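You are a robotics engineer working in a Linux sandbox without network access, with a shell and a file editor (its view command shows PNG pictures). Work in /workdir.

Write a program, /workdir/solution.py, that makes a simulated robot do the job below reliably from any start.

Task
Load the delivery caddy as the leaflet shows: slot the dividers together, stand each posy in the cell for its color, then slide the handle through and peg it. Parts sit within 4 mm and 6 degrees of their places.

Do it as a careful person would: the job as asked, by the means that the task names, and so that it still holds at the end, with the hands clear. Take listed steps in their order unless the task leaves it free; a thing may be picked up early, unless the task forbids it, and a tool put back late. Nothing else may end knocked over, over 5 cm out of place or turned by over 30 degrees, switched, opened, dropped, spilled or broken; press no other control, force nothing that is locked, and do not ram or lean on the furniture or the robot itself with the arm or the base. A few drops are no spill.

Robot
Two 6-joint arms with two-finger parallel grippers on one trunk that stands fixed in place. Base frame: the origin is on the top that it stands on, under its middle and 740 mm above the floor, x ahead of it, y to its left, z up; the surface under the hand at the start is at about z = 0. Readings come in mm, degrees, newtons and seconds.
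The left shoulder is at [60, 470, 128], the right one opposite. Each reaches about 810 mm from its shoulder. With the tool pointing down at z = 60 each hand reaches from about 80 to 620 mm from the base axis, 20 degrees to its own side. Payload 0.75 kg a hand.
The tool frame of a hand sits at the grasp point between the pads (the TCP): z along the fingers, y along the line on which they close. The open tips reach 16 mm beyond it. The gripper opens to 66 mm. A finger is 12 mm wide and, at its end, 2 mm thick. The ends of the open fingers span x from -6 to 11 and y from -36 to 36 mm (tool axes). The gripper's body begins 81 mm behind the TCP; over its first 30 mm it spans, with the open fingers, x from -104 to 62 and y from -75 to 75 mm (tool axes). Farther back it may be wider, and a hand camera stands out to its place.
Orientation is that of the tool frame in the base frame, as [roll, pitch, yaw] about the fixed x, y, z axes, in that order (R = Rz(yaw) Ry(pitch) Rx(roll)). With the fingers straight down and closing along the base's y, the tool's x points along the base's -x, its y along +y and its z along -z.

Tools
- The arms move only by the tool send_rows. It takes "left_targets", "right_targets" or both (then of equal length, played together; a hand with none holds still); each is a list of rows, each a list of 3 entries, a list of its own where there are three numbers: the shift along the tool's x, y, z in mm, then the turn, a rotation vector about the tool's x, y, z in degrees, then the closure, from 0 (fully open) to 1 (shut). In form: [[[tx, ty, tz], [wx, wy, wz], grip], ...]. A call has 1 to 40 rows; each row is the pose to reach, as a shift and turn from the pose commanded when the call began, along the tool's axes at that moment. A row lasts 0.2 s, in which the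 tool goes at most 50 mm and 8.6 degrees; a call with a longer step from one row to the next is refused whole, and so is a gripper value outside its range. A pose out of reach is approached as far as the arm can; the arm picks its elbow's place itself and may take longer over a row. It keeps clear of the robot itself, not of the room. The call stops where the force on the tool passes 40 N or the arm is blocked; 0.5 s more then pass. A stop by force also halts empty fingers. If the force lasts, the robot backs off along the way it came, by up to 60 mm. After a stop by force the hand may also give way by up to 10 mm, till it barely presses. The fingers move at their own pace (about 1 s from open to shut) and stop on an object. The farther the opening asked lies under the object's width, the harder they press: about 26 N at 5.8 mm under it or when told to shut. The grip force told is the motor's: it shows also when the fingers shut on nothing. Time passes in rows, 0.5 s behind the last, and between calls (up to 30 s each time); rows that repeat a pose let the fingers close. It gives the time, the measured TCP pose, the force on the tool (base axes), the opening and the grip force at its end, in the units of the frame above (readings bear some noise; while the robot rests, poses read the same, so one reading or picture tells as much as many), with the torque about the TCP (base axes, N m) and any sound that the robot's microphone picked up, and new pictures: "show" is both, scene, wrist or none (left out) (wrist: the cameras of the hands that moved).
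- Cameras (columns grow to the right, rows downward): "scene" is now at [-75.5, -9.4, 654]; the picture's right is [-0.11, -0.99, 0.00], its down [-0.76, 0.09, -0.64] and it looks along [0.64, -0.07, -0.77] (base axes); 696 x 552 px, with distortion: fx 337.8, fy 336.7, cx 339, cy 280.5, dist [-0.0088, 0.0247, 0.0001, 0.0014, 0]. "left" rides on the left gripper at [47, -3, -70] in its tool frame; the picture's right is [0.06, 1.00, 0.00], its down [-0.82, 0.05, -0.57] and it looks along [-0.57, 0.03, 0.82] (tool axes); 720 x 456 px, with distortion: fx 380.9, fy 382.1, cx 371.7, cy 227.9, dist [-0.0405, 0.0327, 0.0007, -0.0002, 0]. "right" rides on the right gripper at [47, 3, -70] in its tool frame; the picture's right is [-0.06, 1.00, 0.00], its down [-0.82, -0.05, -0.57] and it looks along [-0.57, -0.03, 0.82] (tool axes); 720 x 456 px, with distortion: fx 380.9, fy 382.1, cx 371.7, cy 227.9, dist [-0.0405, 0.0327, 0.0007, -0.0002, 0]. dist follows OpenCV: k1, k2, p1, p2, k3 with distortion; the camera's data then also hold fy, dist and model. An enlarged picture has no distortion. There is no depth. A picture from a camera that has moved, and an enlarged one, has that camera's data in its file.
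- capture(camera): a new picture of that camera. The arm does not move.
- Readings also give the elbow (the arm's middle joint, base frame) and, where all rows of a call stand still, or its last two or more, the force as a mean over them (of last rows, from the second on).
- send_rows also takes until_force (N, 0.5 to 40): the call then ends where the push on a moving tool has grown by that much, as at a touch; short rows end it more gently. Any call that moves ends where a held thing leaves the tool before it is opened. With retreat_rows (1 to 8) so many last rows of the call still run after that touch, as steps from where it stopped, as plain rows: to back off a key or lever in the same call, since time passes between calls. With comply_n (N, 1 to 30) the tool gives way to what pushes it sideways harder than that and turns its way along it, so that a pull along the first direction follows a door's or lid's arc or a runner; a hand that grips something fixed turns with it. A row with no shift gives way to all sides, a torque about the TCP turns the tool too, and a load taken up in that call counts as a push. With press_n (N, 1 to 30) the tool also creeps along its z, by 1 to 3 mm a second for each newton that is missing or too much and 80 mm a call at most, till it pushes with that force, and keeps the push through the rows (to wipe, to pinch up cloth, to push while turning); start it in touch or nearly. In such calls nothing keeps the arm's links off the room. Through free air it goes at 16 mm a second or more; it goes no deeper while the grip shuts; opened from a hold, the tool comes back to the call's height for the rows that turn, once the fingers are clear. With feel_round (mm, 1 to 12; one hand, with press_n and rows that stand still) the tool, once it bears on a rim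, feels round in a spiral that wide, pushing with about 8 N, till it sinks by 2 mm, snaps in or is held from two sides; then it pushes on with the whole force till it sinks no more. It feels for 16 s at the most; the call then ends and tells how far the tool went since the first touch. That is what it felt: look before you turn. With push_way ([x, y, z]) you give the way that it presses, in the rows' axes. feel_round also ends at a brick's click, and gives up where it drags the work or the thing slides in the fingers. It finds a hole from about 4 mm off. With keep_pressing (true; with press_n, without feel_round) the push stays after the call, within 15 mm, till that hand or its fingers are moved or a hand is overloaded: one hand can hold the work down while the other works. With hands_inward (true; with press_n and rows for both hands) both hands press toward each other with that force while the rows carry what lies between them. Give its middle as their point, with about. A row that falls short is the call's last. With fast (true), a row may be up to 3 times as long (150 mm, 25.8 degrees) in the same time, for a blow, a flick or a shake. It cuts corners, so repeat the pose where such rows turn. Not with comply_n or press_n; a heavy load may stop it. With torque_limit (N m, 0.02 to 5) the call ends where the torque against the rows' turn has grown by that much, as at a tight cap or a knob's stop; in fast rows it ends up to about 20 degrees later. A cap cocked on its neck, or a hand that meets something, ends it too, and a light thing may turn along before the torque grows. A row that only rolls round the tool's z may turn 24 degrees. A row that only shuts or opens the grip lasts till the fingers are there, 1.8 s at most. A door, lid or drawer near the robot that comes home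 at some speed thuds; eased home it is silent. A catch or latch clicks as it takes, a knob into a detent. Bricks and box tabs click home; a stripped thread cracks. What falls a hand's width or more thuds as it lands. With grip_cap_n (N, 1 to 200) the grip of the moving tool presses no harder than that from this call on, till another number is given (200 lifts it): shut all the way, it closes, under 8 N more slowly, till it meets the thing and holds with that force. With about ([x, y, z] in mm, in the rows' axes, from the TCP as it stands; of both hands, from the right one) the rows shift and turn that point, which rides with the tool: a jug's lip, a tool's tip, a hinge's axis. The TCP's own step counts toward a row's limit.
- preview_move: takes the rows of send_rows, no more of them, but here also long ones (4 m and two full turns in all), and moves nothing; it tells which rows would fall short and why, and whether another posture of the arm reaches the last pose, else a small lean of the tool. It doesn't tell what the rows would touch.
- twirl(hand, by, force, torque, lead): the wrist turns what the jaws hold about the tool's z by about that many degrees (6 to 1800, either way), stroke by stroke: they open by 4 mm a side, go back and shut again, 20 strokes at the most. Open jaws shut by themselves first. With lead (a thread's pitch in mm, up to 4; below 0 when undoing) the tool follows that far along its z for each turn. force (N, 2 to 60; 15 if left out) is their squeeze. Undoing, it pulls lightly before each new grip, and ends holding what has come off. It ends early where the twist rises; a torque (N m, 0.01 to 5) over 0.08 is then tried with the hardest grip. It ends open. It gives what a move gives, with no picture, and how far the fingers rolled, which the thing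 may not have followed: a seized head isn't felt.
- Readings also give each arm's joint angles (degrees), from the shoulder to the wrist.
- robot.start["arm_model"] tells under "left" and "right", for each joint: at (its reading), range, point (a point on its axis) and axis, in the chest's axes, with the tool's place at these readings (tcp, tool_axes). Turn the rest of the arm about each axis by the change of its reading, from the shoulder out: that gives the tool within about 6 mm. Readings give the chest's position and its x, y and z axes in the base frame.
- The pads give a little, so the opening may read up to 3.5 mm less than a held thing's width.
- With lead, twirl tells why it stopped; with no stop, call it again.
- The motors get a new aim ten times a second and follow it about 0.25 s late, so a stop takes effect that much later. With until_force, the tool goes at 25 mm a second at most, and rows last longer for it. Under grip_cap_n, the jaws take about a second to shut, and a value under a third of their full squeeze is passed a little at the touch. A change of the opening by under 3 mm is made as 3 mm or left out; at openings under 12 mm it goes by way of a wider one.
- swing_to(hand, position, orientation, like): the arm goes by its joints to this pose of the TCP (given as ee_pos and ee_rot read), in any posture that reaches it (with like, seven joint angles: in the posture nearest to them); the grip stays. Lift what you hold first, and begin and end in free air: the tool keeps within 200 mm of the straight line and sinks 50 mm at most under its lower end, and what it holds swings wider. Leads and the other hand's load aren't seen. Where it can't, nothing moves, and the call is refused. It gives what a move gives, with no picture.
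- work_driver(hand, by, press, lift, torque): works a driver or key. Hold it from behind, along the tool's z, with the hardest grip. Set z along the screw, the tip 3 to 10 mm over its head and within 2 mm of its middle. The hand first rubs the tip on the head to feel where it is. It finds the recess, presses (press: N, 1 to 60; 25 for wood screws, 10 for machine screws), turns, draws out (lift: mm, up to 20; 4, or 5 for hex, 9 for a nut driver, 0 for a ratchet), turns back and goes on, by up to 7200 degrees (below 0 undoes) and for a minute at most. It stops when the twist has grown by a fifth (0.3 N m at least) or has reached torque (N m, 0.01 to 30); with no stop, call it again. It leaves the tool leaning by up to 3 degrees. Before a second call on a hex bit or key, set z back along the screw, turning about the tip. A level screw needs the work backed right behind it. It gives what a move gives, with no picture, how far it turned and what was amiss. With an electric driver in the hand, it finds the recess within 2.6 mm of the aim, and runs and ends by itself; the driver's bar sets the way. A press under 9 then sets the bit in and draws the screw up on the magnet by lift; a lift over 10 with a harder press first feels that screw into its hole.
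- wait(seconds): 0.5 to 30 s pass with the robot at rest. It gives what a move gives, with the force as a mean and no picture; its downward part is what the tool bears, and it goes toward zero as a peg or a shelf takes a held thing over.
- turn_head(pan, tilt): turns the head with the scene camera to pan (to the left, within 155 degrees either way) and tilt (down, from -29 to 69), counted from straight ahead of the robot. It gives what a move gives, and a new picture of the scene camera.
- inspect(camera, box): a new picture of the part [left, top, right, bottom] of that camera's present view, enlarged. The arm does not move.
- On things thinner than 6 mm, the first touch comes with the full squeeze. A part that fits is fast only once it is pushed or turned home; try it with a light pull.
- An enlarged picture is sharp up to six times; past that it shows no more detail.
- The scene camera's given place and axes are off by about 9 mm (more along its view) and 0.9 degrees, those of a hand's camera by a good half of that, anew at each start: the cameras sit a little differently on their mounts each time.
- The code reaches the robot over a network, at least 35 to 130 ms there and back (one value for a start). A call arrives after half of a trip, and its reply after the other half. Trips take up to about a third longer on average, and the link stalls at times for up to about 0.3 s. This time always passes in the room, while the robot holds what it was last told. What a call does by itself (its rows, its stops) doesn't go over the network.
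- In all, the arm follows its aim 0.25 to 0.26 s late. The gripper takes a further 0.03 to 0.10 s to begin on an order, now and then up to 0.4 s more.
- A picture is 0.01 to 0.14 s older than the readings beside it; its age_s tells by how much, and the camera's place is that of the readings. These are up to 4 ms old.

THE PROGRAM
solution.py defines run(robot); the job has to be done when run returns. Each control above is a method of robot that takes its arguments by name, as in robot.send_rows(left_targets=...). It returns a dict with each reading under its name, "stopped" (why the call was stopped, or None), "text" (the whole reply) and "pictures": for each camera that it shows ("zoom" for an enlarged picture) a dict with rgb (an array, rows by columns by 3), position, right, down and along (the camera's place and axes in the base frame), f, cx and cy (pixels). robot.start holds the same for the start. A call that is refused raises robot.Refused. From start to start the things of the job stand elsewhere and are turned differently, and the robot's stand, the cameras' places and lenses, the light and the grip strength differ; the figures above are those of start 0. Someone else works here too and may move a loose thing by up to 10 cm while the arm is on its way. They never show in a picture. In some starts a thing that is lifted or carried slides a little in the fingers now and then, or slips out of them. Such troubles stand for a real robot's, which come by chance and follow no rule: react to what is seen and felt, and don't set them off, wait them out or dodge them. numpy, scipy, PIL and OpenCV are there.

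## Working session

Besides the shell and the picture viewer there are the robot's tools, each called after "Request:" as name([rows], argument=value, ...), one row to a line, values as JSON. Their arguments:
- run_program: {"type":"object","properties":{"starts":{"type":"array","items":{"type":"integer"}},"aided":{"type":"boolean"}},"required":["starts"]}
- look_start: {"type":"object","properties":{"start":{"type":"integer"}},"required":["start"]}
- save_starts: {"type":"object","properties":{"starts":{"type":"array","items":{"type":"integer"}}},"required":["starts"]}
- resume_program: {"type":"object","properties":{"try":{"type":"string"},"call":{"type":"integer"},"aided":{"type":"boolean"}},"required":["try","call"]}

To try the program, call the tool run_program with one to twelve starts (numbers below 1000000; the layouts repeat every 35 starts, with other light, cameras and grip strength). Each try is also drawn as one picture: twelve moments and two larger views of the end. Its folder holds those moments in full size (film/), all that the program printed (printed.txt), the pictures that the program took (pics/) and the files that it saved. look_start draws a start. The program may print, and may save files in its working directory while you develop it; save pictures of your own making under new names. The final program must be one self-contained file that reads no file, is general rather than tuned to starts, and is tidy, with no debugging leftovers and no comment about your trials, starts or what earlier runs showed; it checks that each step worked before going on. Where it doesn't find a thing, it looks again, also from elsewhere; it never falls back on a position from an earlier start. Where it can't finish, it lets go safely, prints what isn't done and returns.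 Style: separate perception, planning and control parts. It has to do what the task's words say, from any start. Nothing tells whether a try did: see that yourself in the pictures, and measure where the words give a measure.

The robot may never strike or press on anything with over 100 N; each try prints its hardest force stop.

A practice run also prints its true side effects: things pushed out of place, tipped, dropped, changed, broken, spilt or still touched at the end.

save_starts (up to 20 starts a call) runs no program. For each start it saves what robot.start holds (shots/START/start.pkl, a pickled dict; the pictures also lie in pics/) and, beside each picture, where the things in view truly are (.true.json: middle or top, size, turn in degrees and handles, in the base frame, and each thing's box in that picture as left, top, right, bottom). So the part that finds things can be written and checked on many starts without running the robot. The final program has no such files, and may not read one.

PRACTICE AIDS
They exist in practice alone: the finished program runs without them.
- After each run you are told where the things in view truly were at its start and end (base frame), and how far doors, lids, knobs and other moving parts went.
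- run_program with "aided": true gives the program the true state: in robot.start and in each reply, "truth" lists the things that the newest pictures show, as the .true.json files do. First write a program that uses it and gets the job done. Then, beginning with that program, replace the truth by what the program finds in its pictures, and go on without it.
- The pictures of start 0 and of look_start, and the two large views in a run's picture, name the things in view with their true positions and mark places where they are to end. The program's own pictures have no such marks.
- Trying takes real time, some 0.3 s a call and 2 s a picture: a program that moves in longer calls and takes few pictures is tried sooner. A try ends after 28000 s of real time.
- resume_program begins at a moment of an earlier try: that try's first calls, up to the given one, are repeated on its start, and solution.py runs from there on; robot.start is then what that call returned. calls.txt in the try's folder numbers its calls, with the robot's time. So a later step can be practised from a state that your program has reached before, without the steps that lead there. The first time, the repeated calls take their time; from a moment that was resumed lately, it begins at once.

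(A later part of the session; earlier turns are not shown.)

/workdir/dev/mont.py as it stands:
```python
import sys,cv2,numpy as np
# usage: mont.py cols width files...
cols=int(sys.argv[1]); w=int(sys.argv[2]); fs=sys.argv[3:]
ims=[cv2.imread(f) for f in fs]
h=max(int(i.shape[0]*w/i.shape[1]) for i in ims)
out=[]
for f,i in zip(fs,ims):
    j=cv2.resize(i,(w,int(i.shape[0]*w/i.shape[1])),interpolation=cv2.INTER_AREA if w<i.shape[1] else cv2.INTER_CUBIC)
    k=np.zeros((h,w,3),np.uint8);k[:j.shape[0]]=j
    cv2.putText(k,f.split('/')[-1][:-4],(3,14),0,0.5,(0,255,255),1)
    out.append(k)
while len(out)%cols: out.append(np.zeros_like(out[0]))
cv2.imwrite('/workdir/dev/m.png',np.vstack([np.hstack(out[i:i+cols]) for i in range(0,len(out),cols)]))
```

Request:
run_program(starts=[440,441,442,443,444,445,446,447,448,449,450,451], aided=true)

```text
start 440: the program ran to its end; ended at 1159 s after 436 calls; force stops 0; side effects: cd stand tipped; picture: runs/043_start440/film.png
truly, at the start (base frame, mm): delivery caddy middle [384.0, 67.0, 87.0], turned -95.0 degrees; long divider middle [400.0, 364.0, 28.0], turned -12.0 degrees; short divider middle [320.0, 344.0, 28.0], turned -12.0 degrees; short divider middle [467.0, 314.0, 28.0], turned -12.0 degrees; short divider middle [386.0, 294.0, 28.0], turned -12.0 degrees; table posy middle [103.0, -124.0, 62.0], turned 124.0 degrees; table posy middle [449.0, -315.0, 62.0], turned 6.0 degrees; table posy middle [299.0, -348.0, 62.0], turned 87.0 degrees; table posy middle [100.0, 7.0, 62.0], turned -42.0 degrees; table posy middle [299.0, -272.0, 62.0], turned -161.0 degrees; table posy middle [415.0, -231.0, 62.0], turned 103.0 degrees; table posy middle [33.0, -215.0, 62.0], turned 57.0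 degrees; table posy middle [305.0, -176.0, 62.0], turned 36.0 degrees; handle bar middle [189.0, -49.0, 9.0], turned 84.0 degrees; handle peg middle [177.0, 179.0, 8.0], turned 169.0 degrees; handle peg middle [115.0, 185.0, 8.0], turned 80.0 degrees
truly, at the end (base frame, mm): delivery caddy middle [384.0, 67.0, 87.0], turned -95.0 degrees; long divider middle [384.0, 67.0, 32.0], turned -95.0 degrees; short divider middle [212.0, 79.0, 20.0], turned -143.0 degrees; short divider middle [541.0, 43.0, 55.0], turned 160.0 degrees; short divider middle [378.0, 4.0, 32.0], turned -5.0 degrees; table posy middle [103.0, -124.0, 62.0], turned 124.0 degrees; table posy middle [449.0, -315.0, 62.0], turned 6.0 degrees; table posy middle [299.0, -348.0, 62.0], turned 87.0 degrees; table posy middle [100.0, 7.0, 62.0], turned -42.0 degrees; table posy middle [299.0, -272.0, 62.0], turned -161.0 degrees; table posy middle [415.0, -231.0, 62.0], turned 103.0 degrees; table posy middle [33.0, -215.0, 62.0], turned 57.0 degrees; table posy middle [305.0, -176.0, 62.0], turned 36.0 degrees; handle bar middle [189.0, -49.0, 9.0], turned 84.0 degrees; handle peg middle [177.0, 179.0, 8.0], turned 169.0 degrees; handle peg middle [115.0, 185.0, 8.0], turned 80.0 degrees
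8 setbacks; Not done: the middle short divider, the left short divider, the yellow posy of the back row, the pin done 432 247 1392 (0.81, 365)

start 441: the program ran to its end; ended at 192 s after 143 calls; force stops 0; side effects: none; picture: runs/043_start441/film.png
truly, at the start (base frame, mm): delivery caddy middle [322.0, 14.0, 87.0], turned -91.0 degrees; long divider middle [400.0, 331.0, 28.0], turned 0.0 degrees; short divider middle [325.0, 295.0, 28.0], turned 0.0 degrees; short divider middle [475.0, 295.0, 28.0], turned 0.0 degrees; short divider middle [400.0, 259.0, 28.0], turned 0.0 degrees; table posy middle [421.0, -189.0, 62.0], turned 8.0 degrees; table posy middle [329.0, -233.0, 62.0], turned 18.0 degrees; table posy middle [574.0, -241.0, 62.0], turned 61.0 degrees; table posy middle [84.0, -118.0, 62.0], turned 48.0 degrees; table posy middle [452.0, 56.0, 62.0], turned 35.0 degrees; table posy middle [294.0, -334.0, 62.0], turned 56.0 degrees; table posy middle [224.0, -200.0, 62.0], turned 162.0 degrees; table posy middle [616.0, -338.0, 62.0], turned 81.0 degrees; handle bar middle [219.0, 36.0, 9.0], turned -89.0 degrees; handle peg middle [401.0, 399.0, 8.0], turned -15.0 degrees; handle peg middle [168.0, 20.0, 8.0], turned 1.0 degrees
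truly, at the end (base frame, mm): delivery caddy middle [322.0, 14.0, 87.0], turned -91.0 degrees; long divider middle [400.0, 332.0, 28.0], turned 0.0 degrees; short divider middle [325.0, 295.0, 28.0], turned 0.0 degrees; short divider middle [475.0, 295.0, 28.0], turned 0.0 degrees; short divider middle [400.0, 259.0, 28.0], turned 0.0 degrees; table posy middle [421.0, -189.0, 62.0], turned 8.0 degrees; table posy middle [329.0, -233.0, 62.0], turned 18.0 degrees; table posy middle [574.0, -241.0, 62.0], turned 61.0 degrees; table posy middle [84.0, -118.0, 62.0], turned 48.0 degrees; table posy middle [452.0, 56.0, 62.0], turned 35.0 degrees; table posy middle [294.0, -334.0, 62.0], turned 56.0 degrees; table posy middle [224.0, -200.0, 62.0], turned 162.0 degrees; table posy middle [616.0, -338.0, 62.0], turned 81.0 degrees; handle bar middle [219.0, 36.0, 9.0], turned -89.0 degrees; handle peg middle [401.0, 399.0, 8.0], turned -15.0 degrees; handle peg middle [168.0, 20.0, 8.0], turned 1.0 degrees
7 setbacks; Not done: the long divider, the right short divider, the middle short divider, the left short divide done 141 93 408 (0.96, 1063)

start 442: the program ran to its end; ended at 313 s after 205 calls; force stops 0; side effects: none; picture: runs/043_start442/film.png
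truly, at the start (base frame, mm): delivery caddy middle [327.0, 20.0, 87.0], turned -92.0 degrees; long divider middle [408.0, 364.0, 28.0], turned 11.0 degrees; short divider middle [342.0, 314.0, 28.0], turned 11.0 degrees; short divider middle [489.0, 343.0, 28.0], turned 11.0 degrees; short divider middle [422.0, 294.0, 28.0], turned 11.0 degrees; table posy middle [531.0, -347.0, 62.0], turned 166.0 degrees; table posy middle [300.0, -231.0, 62.0], turned -98.0 degrees; table posy middle [569.0, -242.0, 62.0], turned 37.0 degrees; table posy middle [213.0, -189.0, 62.0], turned -97.0 degrees; table posy middle [143.0, -95.0, 62.0], turned -172.0 degrees; table posy middle [470.0, 33.0, 62.0], turned -167.0 degrees; table posy middle [394.0, -192.0, 62.0], turned 67.0 degrees; table posy middle [354.0, -339.0, 62.0], turned -114.0 degrees; handle bar middle [214.0, 24.0, 9.0], turned -87.0 degrees; handle peg middle [255.0, 217.0, 8.0], turned 2.0 degrees; handle peg middle [457.0, 200.0, 8.0], turned 124.0 degrees
truly, at the end (base frame, mm): delivery caddy middle [327.0, 20.0, 87.0], turned -92.0 degrees; long divider middle [327.0, 20.0, 32.0], turned -92.0 degrees; short divider middle [325.0, -44.0, 32.0], turned 178.0 degrees; short divider middle [487.0, 351.0, 28.0], turned 8.0 degrees; short divider middle [327.0, 20.0, 32.0], turned -2.0 degrees; table posy middle [531.0, -347.0, 62.0], turned 166.0 degrees; table posy middle [300.0, -231.0, 62.0], turned -98.0 degrees; table posy middle [569.0, -242.0, 62.0], turned 37.0 degrees; table posy middle [213.0, -189.0, 62.0], turned -97.0 degrees; table posy middle [143.0, -95.0, 62.0], turned -172.0 degrees; table posy middle [470.0, 33.0, 62.0], turned -167.0 degrees; table posy middle [394.0, -192.0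, 62.0], turned 67.0 degrees; table posy middle [354.0, -339.0, 62.0], turned -114.0 degrees; handle bar middle [214.0, 24.0, 9.0], turned -87.0 degrees; handle peg middle [255.0, 217.0, 8.0], turned 2.0 degrees; handle peg middle [457.0, 200.0, 8.0], turned 124.0 degrees
1 setbacks; Not done: the left short divider, the yellow posy of the back row, the pink posy of the back row, th done 201 83 473 (0.94, 558)

start 443: the program ran to its end; ended at 190 s after 145 calls; force stops 0; side effects: none; picture: runs/043_start443/film.png
truly, at the start (base frame, mm): delivery caddy middle [333.0, 80.0, 87.0], turned -96.0 degrees; long divider middle [384.0, 420.0, 28.0], turned 2.0 degrees; short divider middle [310.0, 381.0, 28.0], turned 2.0 degrees; short divider middle [460.0, 387.0, 28.0], turned 2.0 degrees; short divider middle [387.0, 348.0, 28.0], turned 2.0 degrees; table posy middle [129.0, -39.0, 62.0], turned -17.0 degrees; table posy middle [316.0, -186.0, 62.0], turned 125.0 degrees; table posy middle [399.0, -232.0, 62.0], turned 3.0 degrees; table posy middle [478.0, -77.0, 62.0], turned -167.0 degrees; table posy middle [224.0, -197.0, 62.0], turned -64.0 degrees; table posy middle [509.0, -220.0, 62.0], turned -57.0 degrees; table posy middle [399.0, -147.0, 62.0], turned 89.0 degrees; table posy middle [75.0, -218.0, 62.0], turned 30.0 degrees; handle bar middle [201.0, 76.0, 9.0], turned -89.0 degrees; handle peg middle [137.0, 51.0, 8.0], turned 123.0 degrees; handle peg middle [145.0, 100.0, 8.0], turned -40.0 degrees
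truly, at the end (base frame, mm): delivery caddy middle [333.0, 80.0, 87.0], turned -96.0 degrees; long divider middle [379.0, 421.0, 28.0], turned 3.0 degrees; short divider middle [310.0, 381.0, 28.0], turned 3.0 degrees; short divider middle [460.0, 387.0, 28.0], turned 3.0 degrees; short divider middle [387.0, 348.0, 28.0], turned 3.0 degrees; table posy middle [129.0, -39.0, 62.0], turned -17.0 degrees; table posy middle [316.0, -186.0, 62.0], turned 125.0 degrees; table posy middle [399.0, -232.0, 62.0], turned 3.0 degrees; table posy middle [478.0, -77.0, 62.0], turned -167.0 degrees; table posy middle [224.0, -197.0, 62.0], turned -64.0 degrees; table posy middle [509.0, -220.0, 62.0], turned -57.0 degrees; table posy middle [399.0, -147.0, 62.0], turned 89.0 degrees; table posy middle [75.0, -218.0, 62.0], turned 30.0 degrees; handle bar middle [201.0, 76.0, 9.0], turned -89.0 degrees; handle peg middle [137.0, 51.0, 8.0], turned 123.0 degrees; handle peg middle [145.0, 100.0, 8.0], turned -40.0 degrees
7 setbacks; Not done: the long divider, the right short divider, the middle short divider, the left short divide done 143 93 378 (0.97, 992)

start 444: the program ran to its end; ended at 417 s after 279 calls; force stops 0; side effects: none; picture: runs/043_start444/film.png
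truly, at the start (base frame, mm): delivery caddy middle [334.0, 1.0, 87.0], turned -110.0 degrees; long divider middle [370.0, 303.0, 28.0], turned -7.0 degrees; short divider middle [291.0, 276.0, 28.0], turned -7.0 degrees; short divider middle [440.0, 258.0, 28.0], turned -7.0 degrees; short divider middle [361.0, 231.0, 28.0], turned -7.0 degrees; table posy middle [536.0, -314.0, 62.0], turned -17.0 degrees; table posy middle [31.0, -259.0, 62.0], turned 107.0 degrees; table posy middle [268.0, -291.0, 62.0], turned 1.0 degrees; table posy middle [158.0, -249.0, 62.0], turned 32.0 degrees; table posy middle [256.0, -386.0, 62.0], turned 4.0 degrees; table posy middle [412.0, -336.0, 62.0], turned 27.0 degrees; table posy middle [391.0, -234.0, 62.0], turned 16.0 degrees; table posy middle [107.0, -26.0, 62.0], turned 36.0 degrees; handle bar middle [175.0, 1.0, 9.0], turned -88.0 degrees; handle peg middle [88.0, 128.0, 8.0], turned -126.0 degrees; handle peg middle [275.0, 351.0, 8.0], turned 146.0 degrees
truly, at the end (base frame, mm): delivery caddy middle [334.0, 1.0, 87.0], turned -110.0 degrees; long divider middle [334.0, 0.0, 32.0], turned 70.0 degrees; short divider middle [312.0, -59.0, 32.0], turned -20.0 degrees; short divider middle [197.0, -4.0, 17.0], turned 26.0 degrees; short divider middle [334.0, 0.0, 32.0], turned 160.0 degrees; table posy middle [536.0, -314.0, 62.0], turned -17.0 degrees; table posy middle [31.0, -259.0, 62.0], turned 107.0 degrees; table posy middle [268.0, -291.0, 62.0], turned 1.0 degrees; table posy middle [158.0, -249.0, 62.0], turned 32.0 degrees; table posy middle [256.0, -386.0, 62.0], turned 4.0 degrees; table posy middle [412.0, -336.0, 62.0], turned 27.0 degrees; table posy middle [391.0, -234.0, 62.0], turned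 16.0 degrees; table posy middle [107.0, -26.0, 62.0], turned 36.0 degrees; handle bar middle [175.0, 1.0, 9.0], turned -88.0 degrees; handle peg middle [88.0, 128.0, 8.0], turned -126.0 degrees; handle peg middle [270.0, 355.0, 8.0], turned 146.0 degrees
4 setbacks; Not done: the left short divider, the yellow posy of the back row, the pink posy of the back row, th done 275 124 642 (0.92, 925)

start 445: the program ran to its end; ended at 1124 s after 504 calls; force stops 0; side effects: none; picture: runs/043_start445/film.png
truly, at the start (base frame, mm): delivery caddy middle [336.0, 51.0, 87.0], turned -85.0 degrees; long divider middle [431.0, 373.0, 28.0], turned -14.0 degrees; short divider middle [350.0, 357.0, 28.0], turned -14.0 degrees; short divider middle [495.0, 320.0, 28.0], turned -14.0 degrees; short divider middle [413.0, 303.0, 28.0], turned -14.0 degrees; table posy middle [96.0, -272.0, 62.0], turned 27.0 degrees; table posy middle [312.0, -151.0, 62.0], turned -115.0 degrees; table posy middle [619.0, -297.0, 62.0], turned -30.0 degrees; table posy middle [213.0, -287.0, 62.0], turned -78.0 degrees; table posy middle [120.0, -171.0, 62.0], turned -50.0 degrees; table posy middle [454.0, -288.0, 62.0], turned -86.0 degrees; table posy middle [466.0, -197.0, 62.0], turned -9.0 degrees; table posy middle [334.0, -325.0, 62.0], turned -82.0 degrees; handle bar middle [220.0, 30.0, 9.0], turned -90.0 degrees; handle peg middle [176.0, 44.0, 8.0], turned 87.0 degrees; handle peg middle [86.0, 228.0, 8.0], turned 3.0 degrees
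truly, at the end (base frame, mm): delivery caddy middle [335.0, 51.0, 87.0], turned -84.0 degrees; long divider middle [335.0, 52.0, 32.0], turned -84.0 degrees; short divider middle [359.0, 123.0, 85.0], turned 11.0 degrees; short divider middle [550.0, 170.0, 56.0], turned -158.0 degrees; short divider middle [342.0, -12.0, 32.0], turned 6.0 degrees; table posy middle [96.0, -272.0, 62.0], turned 27.0 degrees; table posy middle [312.0, -151.0, 62.0], turned -115.0 degrees; table posy middle [619.0, -297.0, 62.0], turned -30.0 degrees; table posy middle [213.0, -287.0, 62.0], turned -78.0 degrees; table posy middle [120.0, -171.0, 62.0], turned -50.0 degrees; table posy middle [454.0, -288.0, 62.0], turned -86.0 degrees; table posy middle [466.0, -197.0, 62.0], turned -9.0 degrees; table posy middle [334.0, -325.0, 62.0], turned -82.0 degrees; handle bar middle [220.0, 30.0, 9.0], turned -90.0 degrees; handle peg middle [176.0, 44.0, 8.0], turned 87.0 degrees; handle peg middle [86.0, 228.0, 8.0], turned 3.0 degrees
10 setbacks; Not done: the middle short divider, the left short divider, the yellow posy of the back row, the pin done 500 275 1294 (0.83, 372)

start 446: the program ran to its end; ended at 192 s after 142 calls; force stops 0; side effects: none; picture: runs/043_start446/film.png
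truly, at the start (base frame, mm): delivery caddy middle [345.0, 30.0, 87.0], turned -90.0 degrees; long divider middle [388.0, 340.0, 28.0], turned 0.0 degrees; short divider middle [313.0, 305.0, 28.0], turned 0.0 degrees; short divider middle [463.0, 304.0, 28.0], turned 0.0 degrees; short divider middle [388.0, 268.0, 28.0], turned 0.0 degrees; table posy middle [451.0, -296.0, 62.0], turned 118.0 degrees; table posy middle [473.0, 14.0, 62.0], turned -104.0 degrees; table posy middle [262.0, -225.0, 62.0], turned 167.0 degrees; table posy middle [101.0, -211.0, 62.0], turned -92.0 degrees; table posy middle [348.0, -308.0, 62.0], turned -157.0 degrees; table posy middle [433.0, -213.0, 62.0], turned 179.0 degrees; table posy middle [470.0, -84.0, 62.0], turned -33.0 degrees; table posy middle [199.0, -350.0, 62.0], turned 14.0 degrees; handle bar middle [146.0, 29.0, 9.0], turned -116.0 degrees; handle peg middle [299.0, 398.0, 8.0], turned 24.0 degrees; handle peg middle [437.0, 399.0, 8.0], turned -58.0 degrees
truly, at the end (base frame, mm): delivery caddy middle [345.0, 30.0, 87.0], turned -90.0 degrees; long divider middle [389.0, 372.0, 11.0], turned 0.0 degrees; short divider middle [313.0, 305.0, 28.0], turned 0.0 degrees; short divider middle [463.0, 304.0, 28.0], turned 0.0 degrees; short divider middle [388.0, 268.0, 28.0], turned 0.0 degrees; table posy middle [451.0, -296.0, 62.0], turned 118.0 degrees; table posy middle [473.0, 14.0, 62.0], turned -104.0 degrees; table posy middle [262.0, -225.0, 62.0], turned 167.0 degrees; table posy middle [101.0, -211.0, 62.0], turned -92.0 degrees; table posy middle [348.0, -308.0, 62.0], turned -157.0 degrees; table posy middle [433.0, -213.0, 62.0], turned 179.0 degrees; table posy middle [470.0, -84.0, 62.0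], turned -33.0 degrees; table posy middle [199.0, -350.0, 62.0], turned 14.0 degrees; handle bar middle [146.0, 29.0, 9.0], turned -116.0 degrees; handle peg middle [372.0, 469.0, 8.0], turned 35.0 degrees; handle peg middle [415.0, 476.0, 8.0], turned 107.0 degrees
7 setbacks; Not done: the long divider, the right short divider, the middle short divider, the left short divide done 140 93 411 (0.96, 1071)

start 447: the program ran to its end; ended at 324 s after 215 calls; force stops 0; side effects: none; picture: runs/043_start447/film.png
truly, at the start (base frame, mm): delivery caddy middle [345.0, 30.0, 87.0], turned -90.0 degrees; long divider middle [422.0, 355.0, 28.0], turned 0.0 degrees; short divider middle [347.0, 318.0, 28.0], turned 0.0 degrees; short divider middle [497.0, 319.0, 28.0], turned 0.0 degrees; short divider middle [422.0, 283.0, 28.0], turned 0.0 degrees; table posy middle [395.0, -199.0, 62.0], turned -70.0 degrees; table posy middle [290.0, -272.0, 62.0], turned 0.0 degrees; table posy middle [527.0, -421.0, 62.0], turned -177.0 degrees; table posy middle [127.0, -76.0, 62.0], turned 167.0 degrees; table posy middle [291.0, -186.0, 62.0], turned -26.0 degrees; table posy middle [178.0, -187.0, 62.0], turned 74.0 degrees; table posy middle [468.0, -108.0, 62.0], turned 153.0 degrees; table posy middle [191.0, -295.0, 62.0], turned 134.0 degrees; handle bar middle [235.0, 51.0, 9.0], turned -87.0 degrees; handle peg middle [296.0, 203.0, 8.0], turned -117.0 degrees; handle peg middle [150.0, 63.0, 8.0], turned 35.0 degrees
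truly, at the end (base frame, mm): delivery caddy middle [345.0, 30.0, 87.0], turned -90.0 degrees; long divider middle [345.0, 30.0, 32.0], turned -90.0 degrees; short divider middle [344.0, -34.0, 32.0], turned 180.0 degrees; short divider middle [498.0, 316.0, 28.0], turned 2.0 degrees; short divider middle [345.0, 29.0, 32.0], turned 0.0 degrees; table posy middle [395.0, -199.0, 62.0], turned -70.0 degrees; table posy middle [290.0, -272.0, 62.0], turned 0.0 degrees; table posy middle [527.0, -421.0, 62.0], turned -177.0 degrees; table posy middle [127.0, -76.0, 62.0], turned 167.0 degrees; table posy middle [291.0, -186.0, 62.0], turned -26.0 degrees; table posy middle [178.0, -187.0, 62.0], turned 74.0 degrees; table posy middle [468.0, -108.0, 62.0], turned 153.0 degrees; table posy middle [191.0, -295.0, 62.0], turned 134.0 degrees; handle bar middle [235.0, 51.0, 9.0], turned -87.0 degrees; handle peg middle [296.0, 203.0, 8.0], turned -117.0 degrees; handle peg middle [150.0, 63.0, 8.0], turned 35.0 degrees
1 setbacks; Not done: the left short divider, the yellow posy of the back row, the pink posy of the back row, th done 211 80 480 (0.95, 941)

start 448: the program ran to its end; ended at 339 s after 227 calls; force stops 0; side effects: none; picture: runs/043_start448/film.png
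truly, at the start (base frame, mm): delivery caddy middle [336.0, -19.0, 87.0], turned -89.0 degrees; long divider middle [400.0, 281.0, 28.0], turned 0.0 degrees; short divider middle [325.0, 245.0, 28.0], turned 0.0 degrees; short divider middle [475.0, 245.0, 28.0], turned 0.0 degrees; short divider middle [400.0, 209.0, 28.0], turned 0.0 degrees; table posy middle [406.0, -217.0, 62.0], turned -79.0 degrees; table posy middle [425.0, -367.0, 62.0], turned 167.0 degrees; table posy middle [570.0, -350.0, 62.0], turned -157.0 degrees; table posy middle [138.0, -138.0, 62.0], turned -53.0 degrees; table posy middle [334.0, -369.0, 62.0], turned 77.0 degrees; table posy middle [485.0, -260.0, 62.0], turned -90.0 degrees; table posy middle [463.0, -35.0, 62.0], turned -102.0 degrees; table posy middle [133.0, -291.0, 62.0], turned -84.0 degrees; handle bar middle [223.0, -70.0, 9.0], turned 95.0 degrees; handle peg middle [170.0, 150.0, 8.0], turned 47.0 degrees; handle peg middle [456.0, 341.0, 8.0], turned 45.0 degrees
truly, at the end (base frame, mm): delivery caddy middle [336.0, -19.0, 87.0], turned -89.0 degrees; long divider middle [336.0, -19.0, 32.0], turned -89.0 degrees; short divider middle [337.0, -83.0, 32.0], turned 1.0 degrees; short divider middle [474.0, 246.0, 28.0], turned -1.0 degrees; short divider middle [336.0, -18.0, 32.0], turned 1.0 degrees; table posy middle [406.0, -217.0, 62.0], turned -79.0 degrees; table posy middle [425.0, -367.0, 62.0], turned 167.0 degrees; table posy middle [570.0, -350.0, 62.0], turned -157.0 degrees; table posy middle [138.0, -138.0, 62.0], turned -53.0 degrees; table posy middle [334.0, -369.0, 62.0], turned 77.0 degrees; table posy middle [485.0, -260.0, 62.0], turned -90.0 degrees; table posy middle [463.0, -35.0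, 62.0], turned -102.0 degrees; table posy middle [133.0, -291.0, 62.0], turned -84.0 degrees; handle bar middle [223.0, -70.0, 9.0], turned 95.0 degrees; handle peg middle [170.0, 150.0, 8.0], turned 47.0 degrees; handle peg middle [456.0, 341.0, 8.0], turned 45.0 degrees
2 setbacks; Not done: the left short divider, the yellow posy of the back row, the pink posy of the back row, th done 223 94 543 (0.94, 366)

start 449: the program ran to its end; ended at 191 s after 142 calls; force stops 0; side effects: none; picture: runs/043_start449/film.png
truly, at the start (base frame, mm): delivery caddy middle [367.0, 70.0, 87.0], turned 86.0 degrees; long divider middle [400.0, 331.0, 28.0], turned 0.0 degrees; short divider middle [325.0, 295.0, 28.0], turned 0.0 degrees; short divider middle [475.0, 295.0, 28.0], turned 0.0 degrees; short divider middle [400.0, 259.0, 28.0], turned 0.0 degrees; table posy middle [155.0, -174.0, 62.0], turned -166.0 degrees; table posy middle [289.0, -203.0, 62.0], turned -73.0 degrees; table posy middle [601.0, -300.0, 62.0], turned -37.0 degrees; table posy middle [203.0, -318.0, 62.0], turned 106.0 degrees; table posy middle [116.0, -56.0, 62.0], turned -8.0 degrees; table posy middle [380.0, -125.0, 62.0], turned -134.0 degrees; table posy middle [469.0, -307.0, 62.0], turned -170.0 degrees; table posy middle [397.0, -241.0, 62.0], turned 91.0 degrees; handle bar middle [204.0, 64.0, 9.0], turned -86.0 degrees; handle peg middle [116.0, 42.0, 8.0], turned -167.0 degrees; handle peg middle [332.0, 401.0, 8.0], turned 132.0 degrees
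truly, at the end (base frame, mm): delivery caddy middle [367.0, 70.0, 87.0], turned 86.0 degrees; long divider middle [399.0, 327.0, 40.0], turned 0.0 degrees; short divider middle [325.0, 295.0, 28.0], turned 0.0 degrees; short divider middle [475.0, 296.0, 28.0], turned 0.0 degrees; short divider middle [400.0, 259.0, 28.0], turned 0.0 degrees; table posy middle [155.0, -174.0, 62.0], turned -166.0 degrees; table posy middle [289.0, -203.0, 62.0], turned -73.0 degrees; table posy middle [601.0, -300.0, 62.0], turned -37.0 degrees; table posy middle [203.0, -318.0, 62.0], turned 106.0 degrees; table posy middle [116.0, -56.0, 62.0], turned -8.0 degrees; table posy middle [380.0, -125.0, 62.0], turned -134.0 degrees; table posy middle [469.0, -307.0, 62.0], turned -170.0 degrees; table posy middle [397.0, -241.0, 62.0], turned 91.0 degrees; handle bar middle [204.0, 64.0, 9.0], turned -86.0 degrees; handle peg middle [116.0, 42.0, 8.0], turned -167.0 degrees; handle peg middle [332.0, 401.0, 8.0], turned 132.0 degrees
7 setbacks; Not done: the long divider, the right short divider, the middle short divider, the left short divide done 140 93 410 (0.91, 1012)

start 450: the program ran to its end; ended at 263 s after 177 calls; force stops 0; side effects: none; picture: runs/043_start450/film.png
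truly, at the start (base frame, mm): delivery caddy middle [376.0, 69.0, 87.0], turned -71.0 degrees; long divider middle [400.0, 331.0, 28.0], turned 0.0 degrees; short divider middle [325.0, 295.0, 28.0], turned 0.0 degrees; short divider middle [475.0, 295.0, 28.0], turned 0.0 degrees; short divider middle [400.0, 259.0, 28.0], turned 0.0 degrees; table posy middle [143.0, -330.0, 62.0], turned -123.0 degrees; table posy middle [160.0, -101.0, 62.0], turned 96.0 degrees; table posy middle [246.0, -356.0, 62.0], turned 88.0 degrees; table posy middle [210.0, -191.0, 62.0], turned 155.0 degrees; table posy middle [424.0, -201.0, 62.0], turned 60.0 degrees; table posy middle [551.0, -270.0, 62.0], turned 152.0 degrees; table posy middle [409.0, -285.0, 62.0], turned -67.0 degrees; table posy middle [310.0, -164.0, 62.0], turned 158.0 degrees; handle bar middle [228.0, 34.0, 9.0], turned -87.0 degrees; handle peg middle [186.0, 194.0, 8.0], turned 119.0 degrees; handle peg middle [479.0, 393.0, 8.0], turned -46.0 degrees
truly, at the end (base frame, mm): delivery caddy middle [376.0, 68.0, 87.0], turned -71.0 degrees; long divider middle [376.0, 68.0, 32.0], turned -71.0 degrees; short divider middle [396.0, 7.0, 32.0], turned 19.0 degrees; short divider middle [377.0, 68.0, 32.0], turned 19.0 degrees; short divider middle [399.0, 261.0, 28.0], turned -1.0 degrees; table posy middle [143.0, -330.0, 62.0], turned -123.0 degrees; table posy middle [160.0, -101.0, 62.0], turned 96.0 degrees; table posy middle [246.0, -356.0, 62.0], turned 88.0 degrees; table posy middle [210.0, -191.0, 62.0], turned 155.0 degrees; table posy middle [424.0, -201.0, 62.0], turned 60.0 degrees; table posy middle [551.0, -270.0, 62.0], turned 152.0 degrees; table posy middle [409.0, -285.0, 62.0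], turned -67.0 degrees; table posy middle [310.0, -164.0, 62.0], turned 158.0 degrees; handle bar middle [228.0, 34.0, 9.0], turned -87.0 degrees; handle peg middle [186.0, 194.0, 8.0], turned 119.0 degrees; handle peg middle [479.0, 393.0, 8.0], turned -46.0 degrees
0 setbacks; Not done: the left short divider, the yellow posy of the back row, the pink posy of the back row, th done 173 66 418 (0.84, 449)

start 451: the program ran to its end; ended at 284 s after 192 calls; force stops 0; side effects: none; picture: runs/043_start451/film.png
truly, at the start (base frame, mm): delivery caddy middle [351.0, 44.0, 87.0], turned -90.0 degrees; long divider middle [412.0, 343.0, 28.0], turned 2.0 degrees; short divider middle [338.0, 304.0, 28.0], turned 2.0 degrees; short divider middle [488.0, 309.0, 28.0], turned 2.0 degrees; short divider middle [415.0, 271.0, 28.0], turned 2.0 degrees; table posy middle [583.0, -265.0, 62.0], turned 105.0 degrees; table posy middle [166.0, -163.0, 62.0], turned -91.0 degrees; table posy middle [366.0, -259.0, 62.0], turned -16.0 degrees; table posy middle [137.0, 184.0, 62.0], turned 1.0 degrees; table posy middle [433.0, -178.0, 62.0], turned 110.0 degrees; table posy middle [489.0, -328.0, 62.0], turned 14.0 degrees; table posy middle [165.0, 101.0, 62.0], turned -55.0 degrees; table posy middle [241.0, -340.0, 62.0], turned -178.0 degrees; handle bar middle [234.0, -67.0, 9.0], turned -89.0 degrees; handle peg middle [366.0, 404.0, 8.0], turned -96.0 degrees; handle peg middle [481.0, 202.0, 8.0], turned 152.0 degrees
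truly, at the end (base frame, mm): delivery caddy middle [351.0, 44.0, 87.0], turned -90.0 degrees; long divider middle [351.0, 44.0, 32.0], turned -90.0 degrees; short divider middle [350.0, -20.0, 32.0], turned 0.0 degrees; short divider middle [489.0, 304.0, 28.0], turned 3.0 degrees; short divider middle [350.0, 44.0, 32.0], turned 0.0 degrees; table posy middle [583.0, -265.0, 62.0], turned 105.0 degrees; table posy middle [166.0, -163.0, 62.0], turned -91.0 degrees; table posy middle [366.0, -259.0, 62.0], turned -16.0 degrees; table posy middle [137.0, 184.0, 62.0], turned 1.0 degrees; table posy middle [433.0, -178.0, 62.0], turned 110.0 degrees; table posy middle [489.0, -328.0, 62.0], turned 14.0 degrees; table posy middle [165.0, 101.0, 62.0], turned -55.0 degrees; table posy middle [241.0, -340.0, 62.0], turned -178.0 degrees; handle bar middle [234.0, -67.0, 9.0], turned -89.0 degrees; handle peg middle [366.0, 404.0, 8.0], turned -96.0 degrees; handle peg middle [481.0, 202.0, 8.0], turned 152.0 degrees
1 setbacks; Not done: the left short divider, the yellow posy of the back row, the pink posy of the back row, th done 188 77 440 (0.94, 868)
```

```bash
cd /workdir && for n in 441 443 446 449 450; do echo "#### $n"; sed -n '/INJECT/,$p' runs/043_start$n/out.txt | grep -v "stage \|find caddy" | cut -c1-200 | head -14; done
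```

```text
#### 441
!! INJECT drop long divider [  0.7 -20.8  -3.9]
Setback: the long divider slipped out of the left hand.
   RECOVER False call 70
   update 4 lost [] moved [('long divider', [398.0, 348.0, 51.0])]
   FALLEN long divider [-1. 39. 28.] yaw 0 lean 3
   true [([1.0, 25.0, 27.0], 0), ([-74.0, -13.0, 27.0], 0), ([76.0, -12.0, 27.0], 0), ([2.0, -48.0, 27.0], 0)]
== the long divider t 149.3 real 228 call 80
  plan long divider [398. 348.  51.] inf NoneType None  (0.0s) call 80
Setback: no way was found to bring the long divider to its place.
   RECOVER True call 80
   update 7 lost [] moved []
   FALLEN long divider [-1. 39. 28.] yaw 0 lean 3
   true [([1.0, 25.0, 27.0], 0), ([-74.0, -13.0, 27.0], 0), ([76.0, -12.0, 27.0], 0), ([2.0, -48.0, 27.0], 0)]
   update 8 lost [] moved []
#### 443
!! INJECT drop long divider [  0.  -12.   -3.8]
Setback: the long divider slipped out of the left hand.
   RECOVER False call 72
   update 4 lost [] moved [('long divider', [377.0, 423.0, 50.0])]
   FALLEN long divider [-5. 39. 28.] yaw 0 lean 1
   true [([-2.0, 37.0, 28.0], 1), ([-73.0, -1.0, 28.0], 1), ([77.0, -0.0, 28.0], 1), ([3.0, -37.0, 28.0], 1)]
== the long divider t 144.7 real 211 call 82
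  plan long divider [377. 423.  50.] inf NoneType None  (0.0s) call 82
Setback: no way was found to bring the long divider to its place.
   RECOVER True call 82
   update 7 lost [] moved []
   FALLEN long divider [-5. 39. 28.] yaw 0 lean 1
   true [([-2.0, 37.0, 28.0], 1), ([-73.0, -1.0, 28.0], 1), ([77.0, -0.0, 28.0], 1), ([3.0, -37.0, 28.0], 1)]
   update 8 lost [] moved []
#### 446
!! INJECT drop long divider [-2.6 -5.3 -0.3]
Setback: the long divider slipped out of the left hand.
   RECOVER False call 69
   update 4 lost [] moved [('peg', [375.0, 464.0, 7.0]), ('peg', [414.0, 472.0, 8.0]), ('long divider', [388.0, 349.0, 23.0])]
   FALLEN long divider [-0. 68. 12.] yaw 0 lean 62
   true [([0.0, 72.0, 10.0], 0), ([-75.0, 4.0, 27.0], 0), ([75.0, 4.0, 27.0], 0), ([-0.0, -32.0, 27.0], 0)]
== the long divider t 145.4 real 224 call 79
  plan long divider [388. 349.  23.] inf NoneType None  (1.8s) call 79
Setback: no way was found to bring the long divider to its place.
   RECOVER True call 79
   update 7 lost [] moved []
   FALLEN long divider [-0. 68. 12.] yaw 0 lean 62
   true [([0.0, 72.0, 10.0], 0), ([-75.0, 4.0, 27.0], 0), ([75.0, 4.0, 27.0], 0), ([-0.0, -32.0, 27.0], 0)]
   update 8 lost [] moved []
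#### 449
!! INJECT drop long divider [ -4.8 -17.6   0.9]
Setback: the long divider slipped out of the left hand.
   RECOVER False call 69
   update 4 lost [] moved [('long divider', [413.0, 332.0, 55.0])]
   FALLEN long divider [ 4. 33. 33.] yaw 0 lean 3
   true [([-10.0, 27.0, 40.0], 1), ([-83.0, -6.0, 28.0], 1), ([67.0, -3.0, 28.0], 1), ([-8.0, -41.0, 28.0], 1)]
== the long divider t 146.5 real 240 call 79
  plan long divider [413. 332.  55.] inf NoneType None  (0.0s) call 79
Setback: no way was found to bring the long divider to its place.
   RECOVER True call 79
   update 7 lost [] moved []
   FALLEN long divider [ 4. 33. 33.] yaw 0 lean 3
   true [([-10.0, 27.0, 40.0], 1), ([-83.0, -6.0, 28.0], 1), ([67.0, -3.0, 28.0], 1), ([-8.0, -41.0, 28.0], 1)]
   update 8 lost [] moved []
#### 450
!! INJECT drop long divider [  3.1 -27.2  -2.1]
  plan long divider [380. 344.  27.] 0.1 Insert left  (0.0s) call 70
   find long divider q0.88 n836 d [-1.8  0.1  7.9 -0.2 -0.9  0.5]  o 3
  plan long divider [368.  74.  74.] 0.0 Insert left  (0.0s) call 74
   find long divider q0.87 n835 d [ 0.1  0.1 -0.1  0.1 -0.1  0. ]  o 4
   find long divider q0.89 n873 d [-1.2 -0.1  0.1 -0.3  0.7 -0.5]  o 5
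   find long divider q0.88 n837 d [ 1.4  0.3 -0.3  0.1 -0.1  0.1]  o 6
   find long divider q0.83 n827 d [ 0.1  0.5  0.2  0.1 -0.2 -0.2]  o 7
   seat the long divider True [-0.5  0.3 -0.3] mid [-0.4  0.2 -0.3] tilt 0.3
== the right short divider t 173.4 real 249 call 103
  plan short divider [313. 301.   6.] 0.9 Pick left lean 15 at -36 (0.4s) call 103
  plan short divider [463. 303.   6.] 1.0 Pick left lean 15 at -36 (0.4s) call 103
  plan short divider [388. 266.   6.] 2.8 Pick left lean 15 at 28 (0.5s) call 103
   find short divider q0.91 n276 d [ 0.4  0.9 -0.4  0.2 -0.  -0.1]  o 8
```

```bash
cd /workdir && for n in 440 445 444; do echo "#### $n"; sed -n '/INJECT/,$p' runs/043_start$n/out.txt | grep -v "stage \|find \|glide\|RECOVER\|  true\|update\|seat the" | uniq | cut -c1-170 | head -48; done
```

```text
#### 440
!! INJECT drop long divider [  3.1 -23.5  -2.7]
  plan long divider [393. 366.  29.] 0.2 Insert left  (0.0s) call 70
  plan long divider [379.  61.  74.] 0.0 Insert left  (0.0s) call 74
== the right short divider t 173.0 real 250 call 97
  plan short divider [316. 341.   6.] 1.1 Pick left lean 15 at -36 (0.2s) call 97
  plan short divider [463. 309.   6.] 1.0 Pick left lean 15 at -36 (0.1s) call 97
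  plan short divider [382. 290.   6.] 1.0 Pick left lean 15 at -36 (0.1s) call 97
   grip 184.6 left [346.7 297.4  47.6] F [-1.2, 1.6, 2.1] o 2.9 29.1  
!! INJECT drop short divider [  1.1 -19.    4.4]
Setback: the short divider slipped out of the left hand.
   FALLEN short divider [ -5. -36.  32.] yaw 0 lean 10
== the right short divider t 192.9 real 310 call 118
  plan short divider [378. 294.  10.] 2.3 Pick left lean 30 at -26 (0.2s) call 118
   grip 207.6 left [358.4 291.2  48.5] F [-2.4, 1.6, 2.7] o 3.0 28.8  
  plan short divider [382. 293.  52.] 0.2 Insert left  (0.0s) call 127
== the middle short divider t 229.2 real 372 call 150
  plan short divider [316. 341.   6.] 0.4 Pick left lean 0 at -34 (0.1s) call 150
  plan short divider [463. 309.   6.] 0.4 Pick left lean 15 at -24 (0.1s) call 150
   NOT FOUND short divider [(0.02, 7), (0.03, 12)] call 153 o 15 
Setback: the short divider is not where it was expected.
== the middle short divider t 251.6 real 419 call 170
Setback: a part is nowhere to be seen.
== the middle short divider t 408.4 real 601 call 216
Setback: a part is nowhere to be seen.
== the middle short divider t 563.8 real 777 call 262
Setback: a part is nowhere to be seen.
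== the middle short divider t 717.9 real 943 call 308
Setback: a part is nowhere to be seen.
== the middle short divider t 868.7 real 1107 call 354
Setback: a part is nowhere to be seen.
== the middle short divider t 1018.8 real 1267 call 400
Setback: a part is nowhere to be seen.
Giving up: too many setbacks.
Not done: the middle short divider, the left short divider, the yellow posy of the back row, the pink posy of the back row, the purple posy of the back row, the white pos
done 432 247 1392 (0.81, 365)
#### 445
!! INJECT drop long divider [ -2.3 -21.7  -0.8]
Setback: the long divider slipped out of the left hand.
   FALLEN long divider [-3. 36. 36.] yaw 0 lean 1
== the long divider t 146.6 real 234 call 82
  plan long divider [418. 357.  14.] 0.5 Pick left lean 0 at -18 (0.1s) call 82
   grip 165.9 left [402.4 357.9  49.9] F [1.4, -0.9, 6.2] o 2.8 33.1  
  plan long divider [420. 352.  61.] 0.1 Insert left  (0.0s) call 90
  plan long divider [321.  34.  74.] 0.0 Insert left  (0.0s) call 94
== the right short divider t 192.7 real 329 call 118
  plan short divider [339. 341.   6.] 1.0 Pick left lean 15 at -36 (0.1s) call 118
  plan short divider [484. 302.   6.] 1.0 Pick left lean 15 at -36 (0.1s) call 118
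  plan short divider [402. 287.   6.] 1.0 Pick left lean 15 at -36 (0.1s) call 118
   grip 202.5 left [368.4 292.7  47.2] F [0.5, -1.4, 6.2] o 3.0 32.9  
!! INJECT drop short divider [ 0.4 -2.5 -4.3]
Setback: the short divider slipped out of the left hand.
   FALLEN short divider [ 7. -6. 38.] yaw 1 lean 11
== the right short divider t 210.6 real 388 call 138
  plan short divider [415. 310.  60.] inf NoneType None  (0.0s) call 138
Setback: no way was found to bring the short divider to its place.
   FALLEN short divider [ 7. -6. 38.] yaw 1 lean 11
   FALLEN short divider [-3. 20. 33.] yaw 180 lean 34
== the right short divider t 230.0 real 431 call 155
  plan short divider [412. 310.  16.] 6.7 Pick left lean 30 at -26 (0.1s) call 155
   grip 250.7 left [381.1 297.8  50.7] F [-1.5, 0.3, 2.0] o 3.0 33.2  
  plan short divider [408. 317.  64.] 0.3 Insert left  (0.0s) call 165
  plan short divider [317. -26.  70.] 1.4 Insert left  (0.0s) call 169
== the middle short divider t 278.9 real 495 call 194
  plan short divider [484. 302.   7.] 0.5 Pick left lean 15 at 24 (0.1s) call 194
  plan short divider [337. 336.   7.] 0.4 Pick left lean 0 at -26 (0.1s) call 194
   NOT FOUND short divider [(0.05, 16), (0.06, 19)] call 197 o 18 
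Setback: the short divider is not where it was expected.
== the middle short divider t 302.6 real 537 call 214
Setback: a part is nowhere to be seen.
== the middle short divider t 438.6 real 671 call 264
Setback: a part is nowhere to be seen.
== the middle short divider t 571.9 real 802 call 314
Setback: a part is nowhere to be seen.
== the middle short divider t 711.8 real 932 call 364
Setback: a part is nowhere to be seen.
== the middle short divider t 852.4 real 1064 call 414
Setback: a part is nowhere to be seen.
== the middle short divider t 991.5 real 1189 call 464
Setback: a part is nowhere to be seen.
Giving up: too many setbacks.
Not done: the middle short divider, the left short divider, the yellow posy of the back row, the pink posy of the back row, the purple posy of the back row, the white pos
done 500 275 1294 (0.83, 372)
#### 444
!! INJECT drop long divider [ 2.9 -9.3  4.6]
Setback: the long divider slipped out of the left hand.
   FALLEN long divider [-138. -345.   21.] yaw 99 lean 1
== the long divider t 146.0 real 230 call 79
  plan long divider [185. -60.  -0.] 0.7 Pick right lean 0 at -18 (0.9s) call 79
   NOT FOUND long divider [(0.41, 251), (0.39, 203)] call 83 o 3 
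Setback: the long divider is not where it was expected.
   FALLEN long divider [ 2. 26. 17.] yaw 0 lean 90
   FALLEN long divider [ 2. 27. 17.] yaw 0 lean 90
== the long divider t 184.6 real 312 call 100
  plan long divider [373. 313.  18.] 20.9 Pick left lean 90 at 44 (0.6s) call 100
   grip 204.9 left [415.8 284.4  34.8] F [-4.1, 1.8, -0.2] o 46.7 28.5  
  plan long divider [373. 312.  69.] 14.1 HandOver left  (1.0s) call 110
   grip 223.7 right [222.6 -35.8 281.3] F [-2.8, -5.6, 0.3] o 3.0 28.3  
  plan long divider [241.   0. 261.] 0.2 Insert right  (0.0s) call 123
== the right short divider t 254.7 real 437 call 154
  plan short divider [290. 275.   7.] 0.9 Pick left lean 15 at -36 (0.1s) call 154
  plan short divider [439. 256.   7.] 1.0 Pick left lean 15 at -36 (0.1s) call 154
  plan short divider [360. 229.   7.] 1.0 Pick left lean 15 at -36 (0.1s) call 154
   grip 267.4 left [256.6 281.6  48.7] F [0.2, -0.8, 4.6] o 3.0 28.2  
!! INJECT drop short divider [  6.7 -26.9  -2.4]
  plan short divider [285. 292.  29.] 0.5 Insert left  (0.0s) call 165
   TEXT time_s: 275.6 | left_ee_pos: [283.3, 233.1, 182.7] | left_ee_rot: [-178.0, 10.1, 165.2] | left_wrist_force: [-1.6, 0.7, -1.4] | left_moment: [-0.13, -0.08, 0.02] 
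   !! call 166 send_rows stopped in row 7 (left hand): the held thing left the tool; the commanded pose is now the measured one | []
Setback: the short divider slipped out of the left hand.
   FALLEN short divider [-63. -25.  34.] yaw 7 lean 34
== the right short divider t 279.7 real 478 call 177
  plan short divider [299. 261.  17.] 5.4 Pick left lean 30 at -26 (0.1s) call 177
   grip 297.0 left [273.2 237.1  53. ] F [-1.8, 4.4, 1.1] o 3.0 27.8  
  plan short divider [299. 261.  67.] 0.2 Insert left  (0.0s) call 187
== the middle short divider t 318.0 real 521 call 209
  plan short divider [439. 256.   7.] 0.5 Pick left lean 15 at -24 (0.1s) call 209
  plan short divider [360. 229.   7.] 0.4 Pick left lean 15 at -28 (0.1s) call 209
   grip 330.4 left [334.3 232.1  45. ] F [-0.7, -0.4, 6.5] o 3.0 27.9  
  plan short divider [362. 229.  54.] 0.1 Insert left  (0.0s) call 217
  plan short divider [324.   4.  62.] 3.9 HandOver left  (0.3s) call 221
Setback: there is no clear route for the left arm.
   FALLEN short divider [   3. -267.   81.] yaw -12 lean 28
== the middle short divider t 338.8 real 558 call 229
  plan short divider [324.   4.  62.] 3.9 HandOver left  (0.3s) call 229
   grip 376.5 right [230.2 -16.5 306.1] F [-0.5, 0.8, 0.4] o 3.0 28.3  
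  plan short divider [242.   2. 263.] 0.6 Insert right  (0.0s) call 247
Not done: the left short divider, the yellow posy of the back row, the pink posy of the back row, the purple posy of the back row, the white posy of the back row, the pin
done 275 124 642 (0.92, 925)
```

```bash
cd /workdir && sed -n '/FALLEN short/,/== the middle/p' runs/043_start440/out.txt | grep -v stage | head -20 | cut -c1-200; sed -n '/lean 34/,/== the middle/p' runs/043_start445/out.txt | grep -v stage | head -16| cut -c1-200; python3 dev/mont.py 1 1300 runs/043_start440/o01[12]_* runs/043_start445/o01[345]_*
```

```text
   FALLEN short divider [ -5. -36.  32.] yaw 0 lean 10
   true [([48.0, -254.0, 33.0], -83), ([-72.0, 5.0, 28.0], 0), ([78.0, 6.0, 28.0], 0), ([4.0, -33.0, 28.0], 0)]
== the right short divider t 192.9 real 310 call 118
  plan short divider [378. 294.  10.] 2.3 Pick left lean 30 at -26 (0.2s) call 118
   find short divider q0.90 n208 d [ 5.3 -1.4 -3.1  0.   0.2  0.1]  o 10
   find short divider q0.93 n135 d [-0.2  0.3 -0.9 -0.  -0.   0. ]  o 11
   grip 207.6 left [358.4 291.2  48.5] F [-2.4, 1.6, 2.7] o 3.0 28.8  
  plan short divider [382. 293.  52.] 0.2 Insert left  (0.0s) call 127
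   find short divider q0.91 n236 d [-0.   0.2  0.5 -0.2 -0.4 -0.2]  o 12
   find short divider q0.93 n179 d [-0.3 -0.4  0.1  0.1  0.1  0.1]  o 13
   find short divider q1.00 n187 d [-0.  -0.3  0.3  0.1 -0.  -0. ]  o 14
   seat the right short divider True [ 0.  -0.3 -0.2] mid [ 0.  -0.3 -0.2] tilt 0.1
== the middle short divider t 229.2 real 372 call 150
   FALLEN short divider [-3. 20. 33.] yaw 180 lean 34
   true [([13.0, 277.0, 32.0], -252), ([67.0, -17.0, 27.0], -179), ([-82.0, -19.0, 27.0], -179), ([1.0, 15.0, 27.0], -179)]
== the right short divider t 230.0 real 431 call 155
  plan short divider [412. 310.  16.] 6.7 Pick left lean 30 at -26 (0.1s) call 155
   find short divider q0.78 n144 d [-1.3  4.4  0.1  0.  -0.1 -0. ]  o 12
   find short divider q0.81 n147 d [-0.3  0.2 -0.1  0.  -0.  -0. ]  o 13
   grip 250.7 left [381.1 297.8  50.7] F [-1.5, 0.3, 2.0] o 3.0 33.2  
  plan short divider [408. 317.  64.] 0.3 Insert left  (0.0s) call 165
   find short divider q0.93 n256 d [ 8.1  0.2 -0.6 -0.8  4.8 -1.4]  o 14
  plan short divider [317. -26.  70.] 1.4 Insert left  (0.0s) call 169
   find short divider q0.94 n266 d [ 0.2  0.2  0.4 -0.1  0.  -0. ]  o 15
   find short divider q0.93 n158 d [-0.4 -0.2 -0.5  0.3 -0.2 -0.1]  o 16
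   find short divider q0.97 n235 d [ 0.2 -0.4  0.4  0.1  0.  -0. ]  o 17
   seat the right short divider True [ 0.2 -0.5 -0.1] mid [ 0.2 -0.5 -0.1] tilt 0.1
== the middle short divider t 278.9 real 495 call 194
```

View /workdir/dev/m.png

```text
read_image /workdir/dev/m.png failed: ret.returncode=1, ret.stderr=b'convert: the picture is 1300x4115 pixels; each side may be at most 4096\n'
```

```bash
cd /workdir && ls runs/043_start440/film runs/043_start445/film | tr '\n' ' '; python3 dev/mont.py 2 900 runs/043_start440/o010_* runs/043_start440/o015_* runs/043_start445/o012_* runs/043_start445/o018_*
```

```text
runs/043_start440/film: 00_0s.png 01_56s.png 02_82s.png 03_138s.png 04_180s.png 05_245s.png 06_321s.png 07_456s.png 08_671s.png 09_915s.png 10_1028s.png 11_1159s.png  runs/043_start445/film: 00_0s.png 01_51s.png 02_84s.png 03_134s.png 04_198s.png 05_242s.png 06_345s.png 07_439s.png 08_625s.png 09_871s.png 10_971s.png 11_1124s.png 
```

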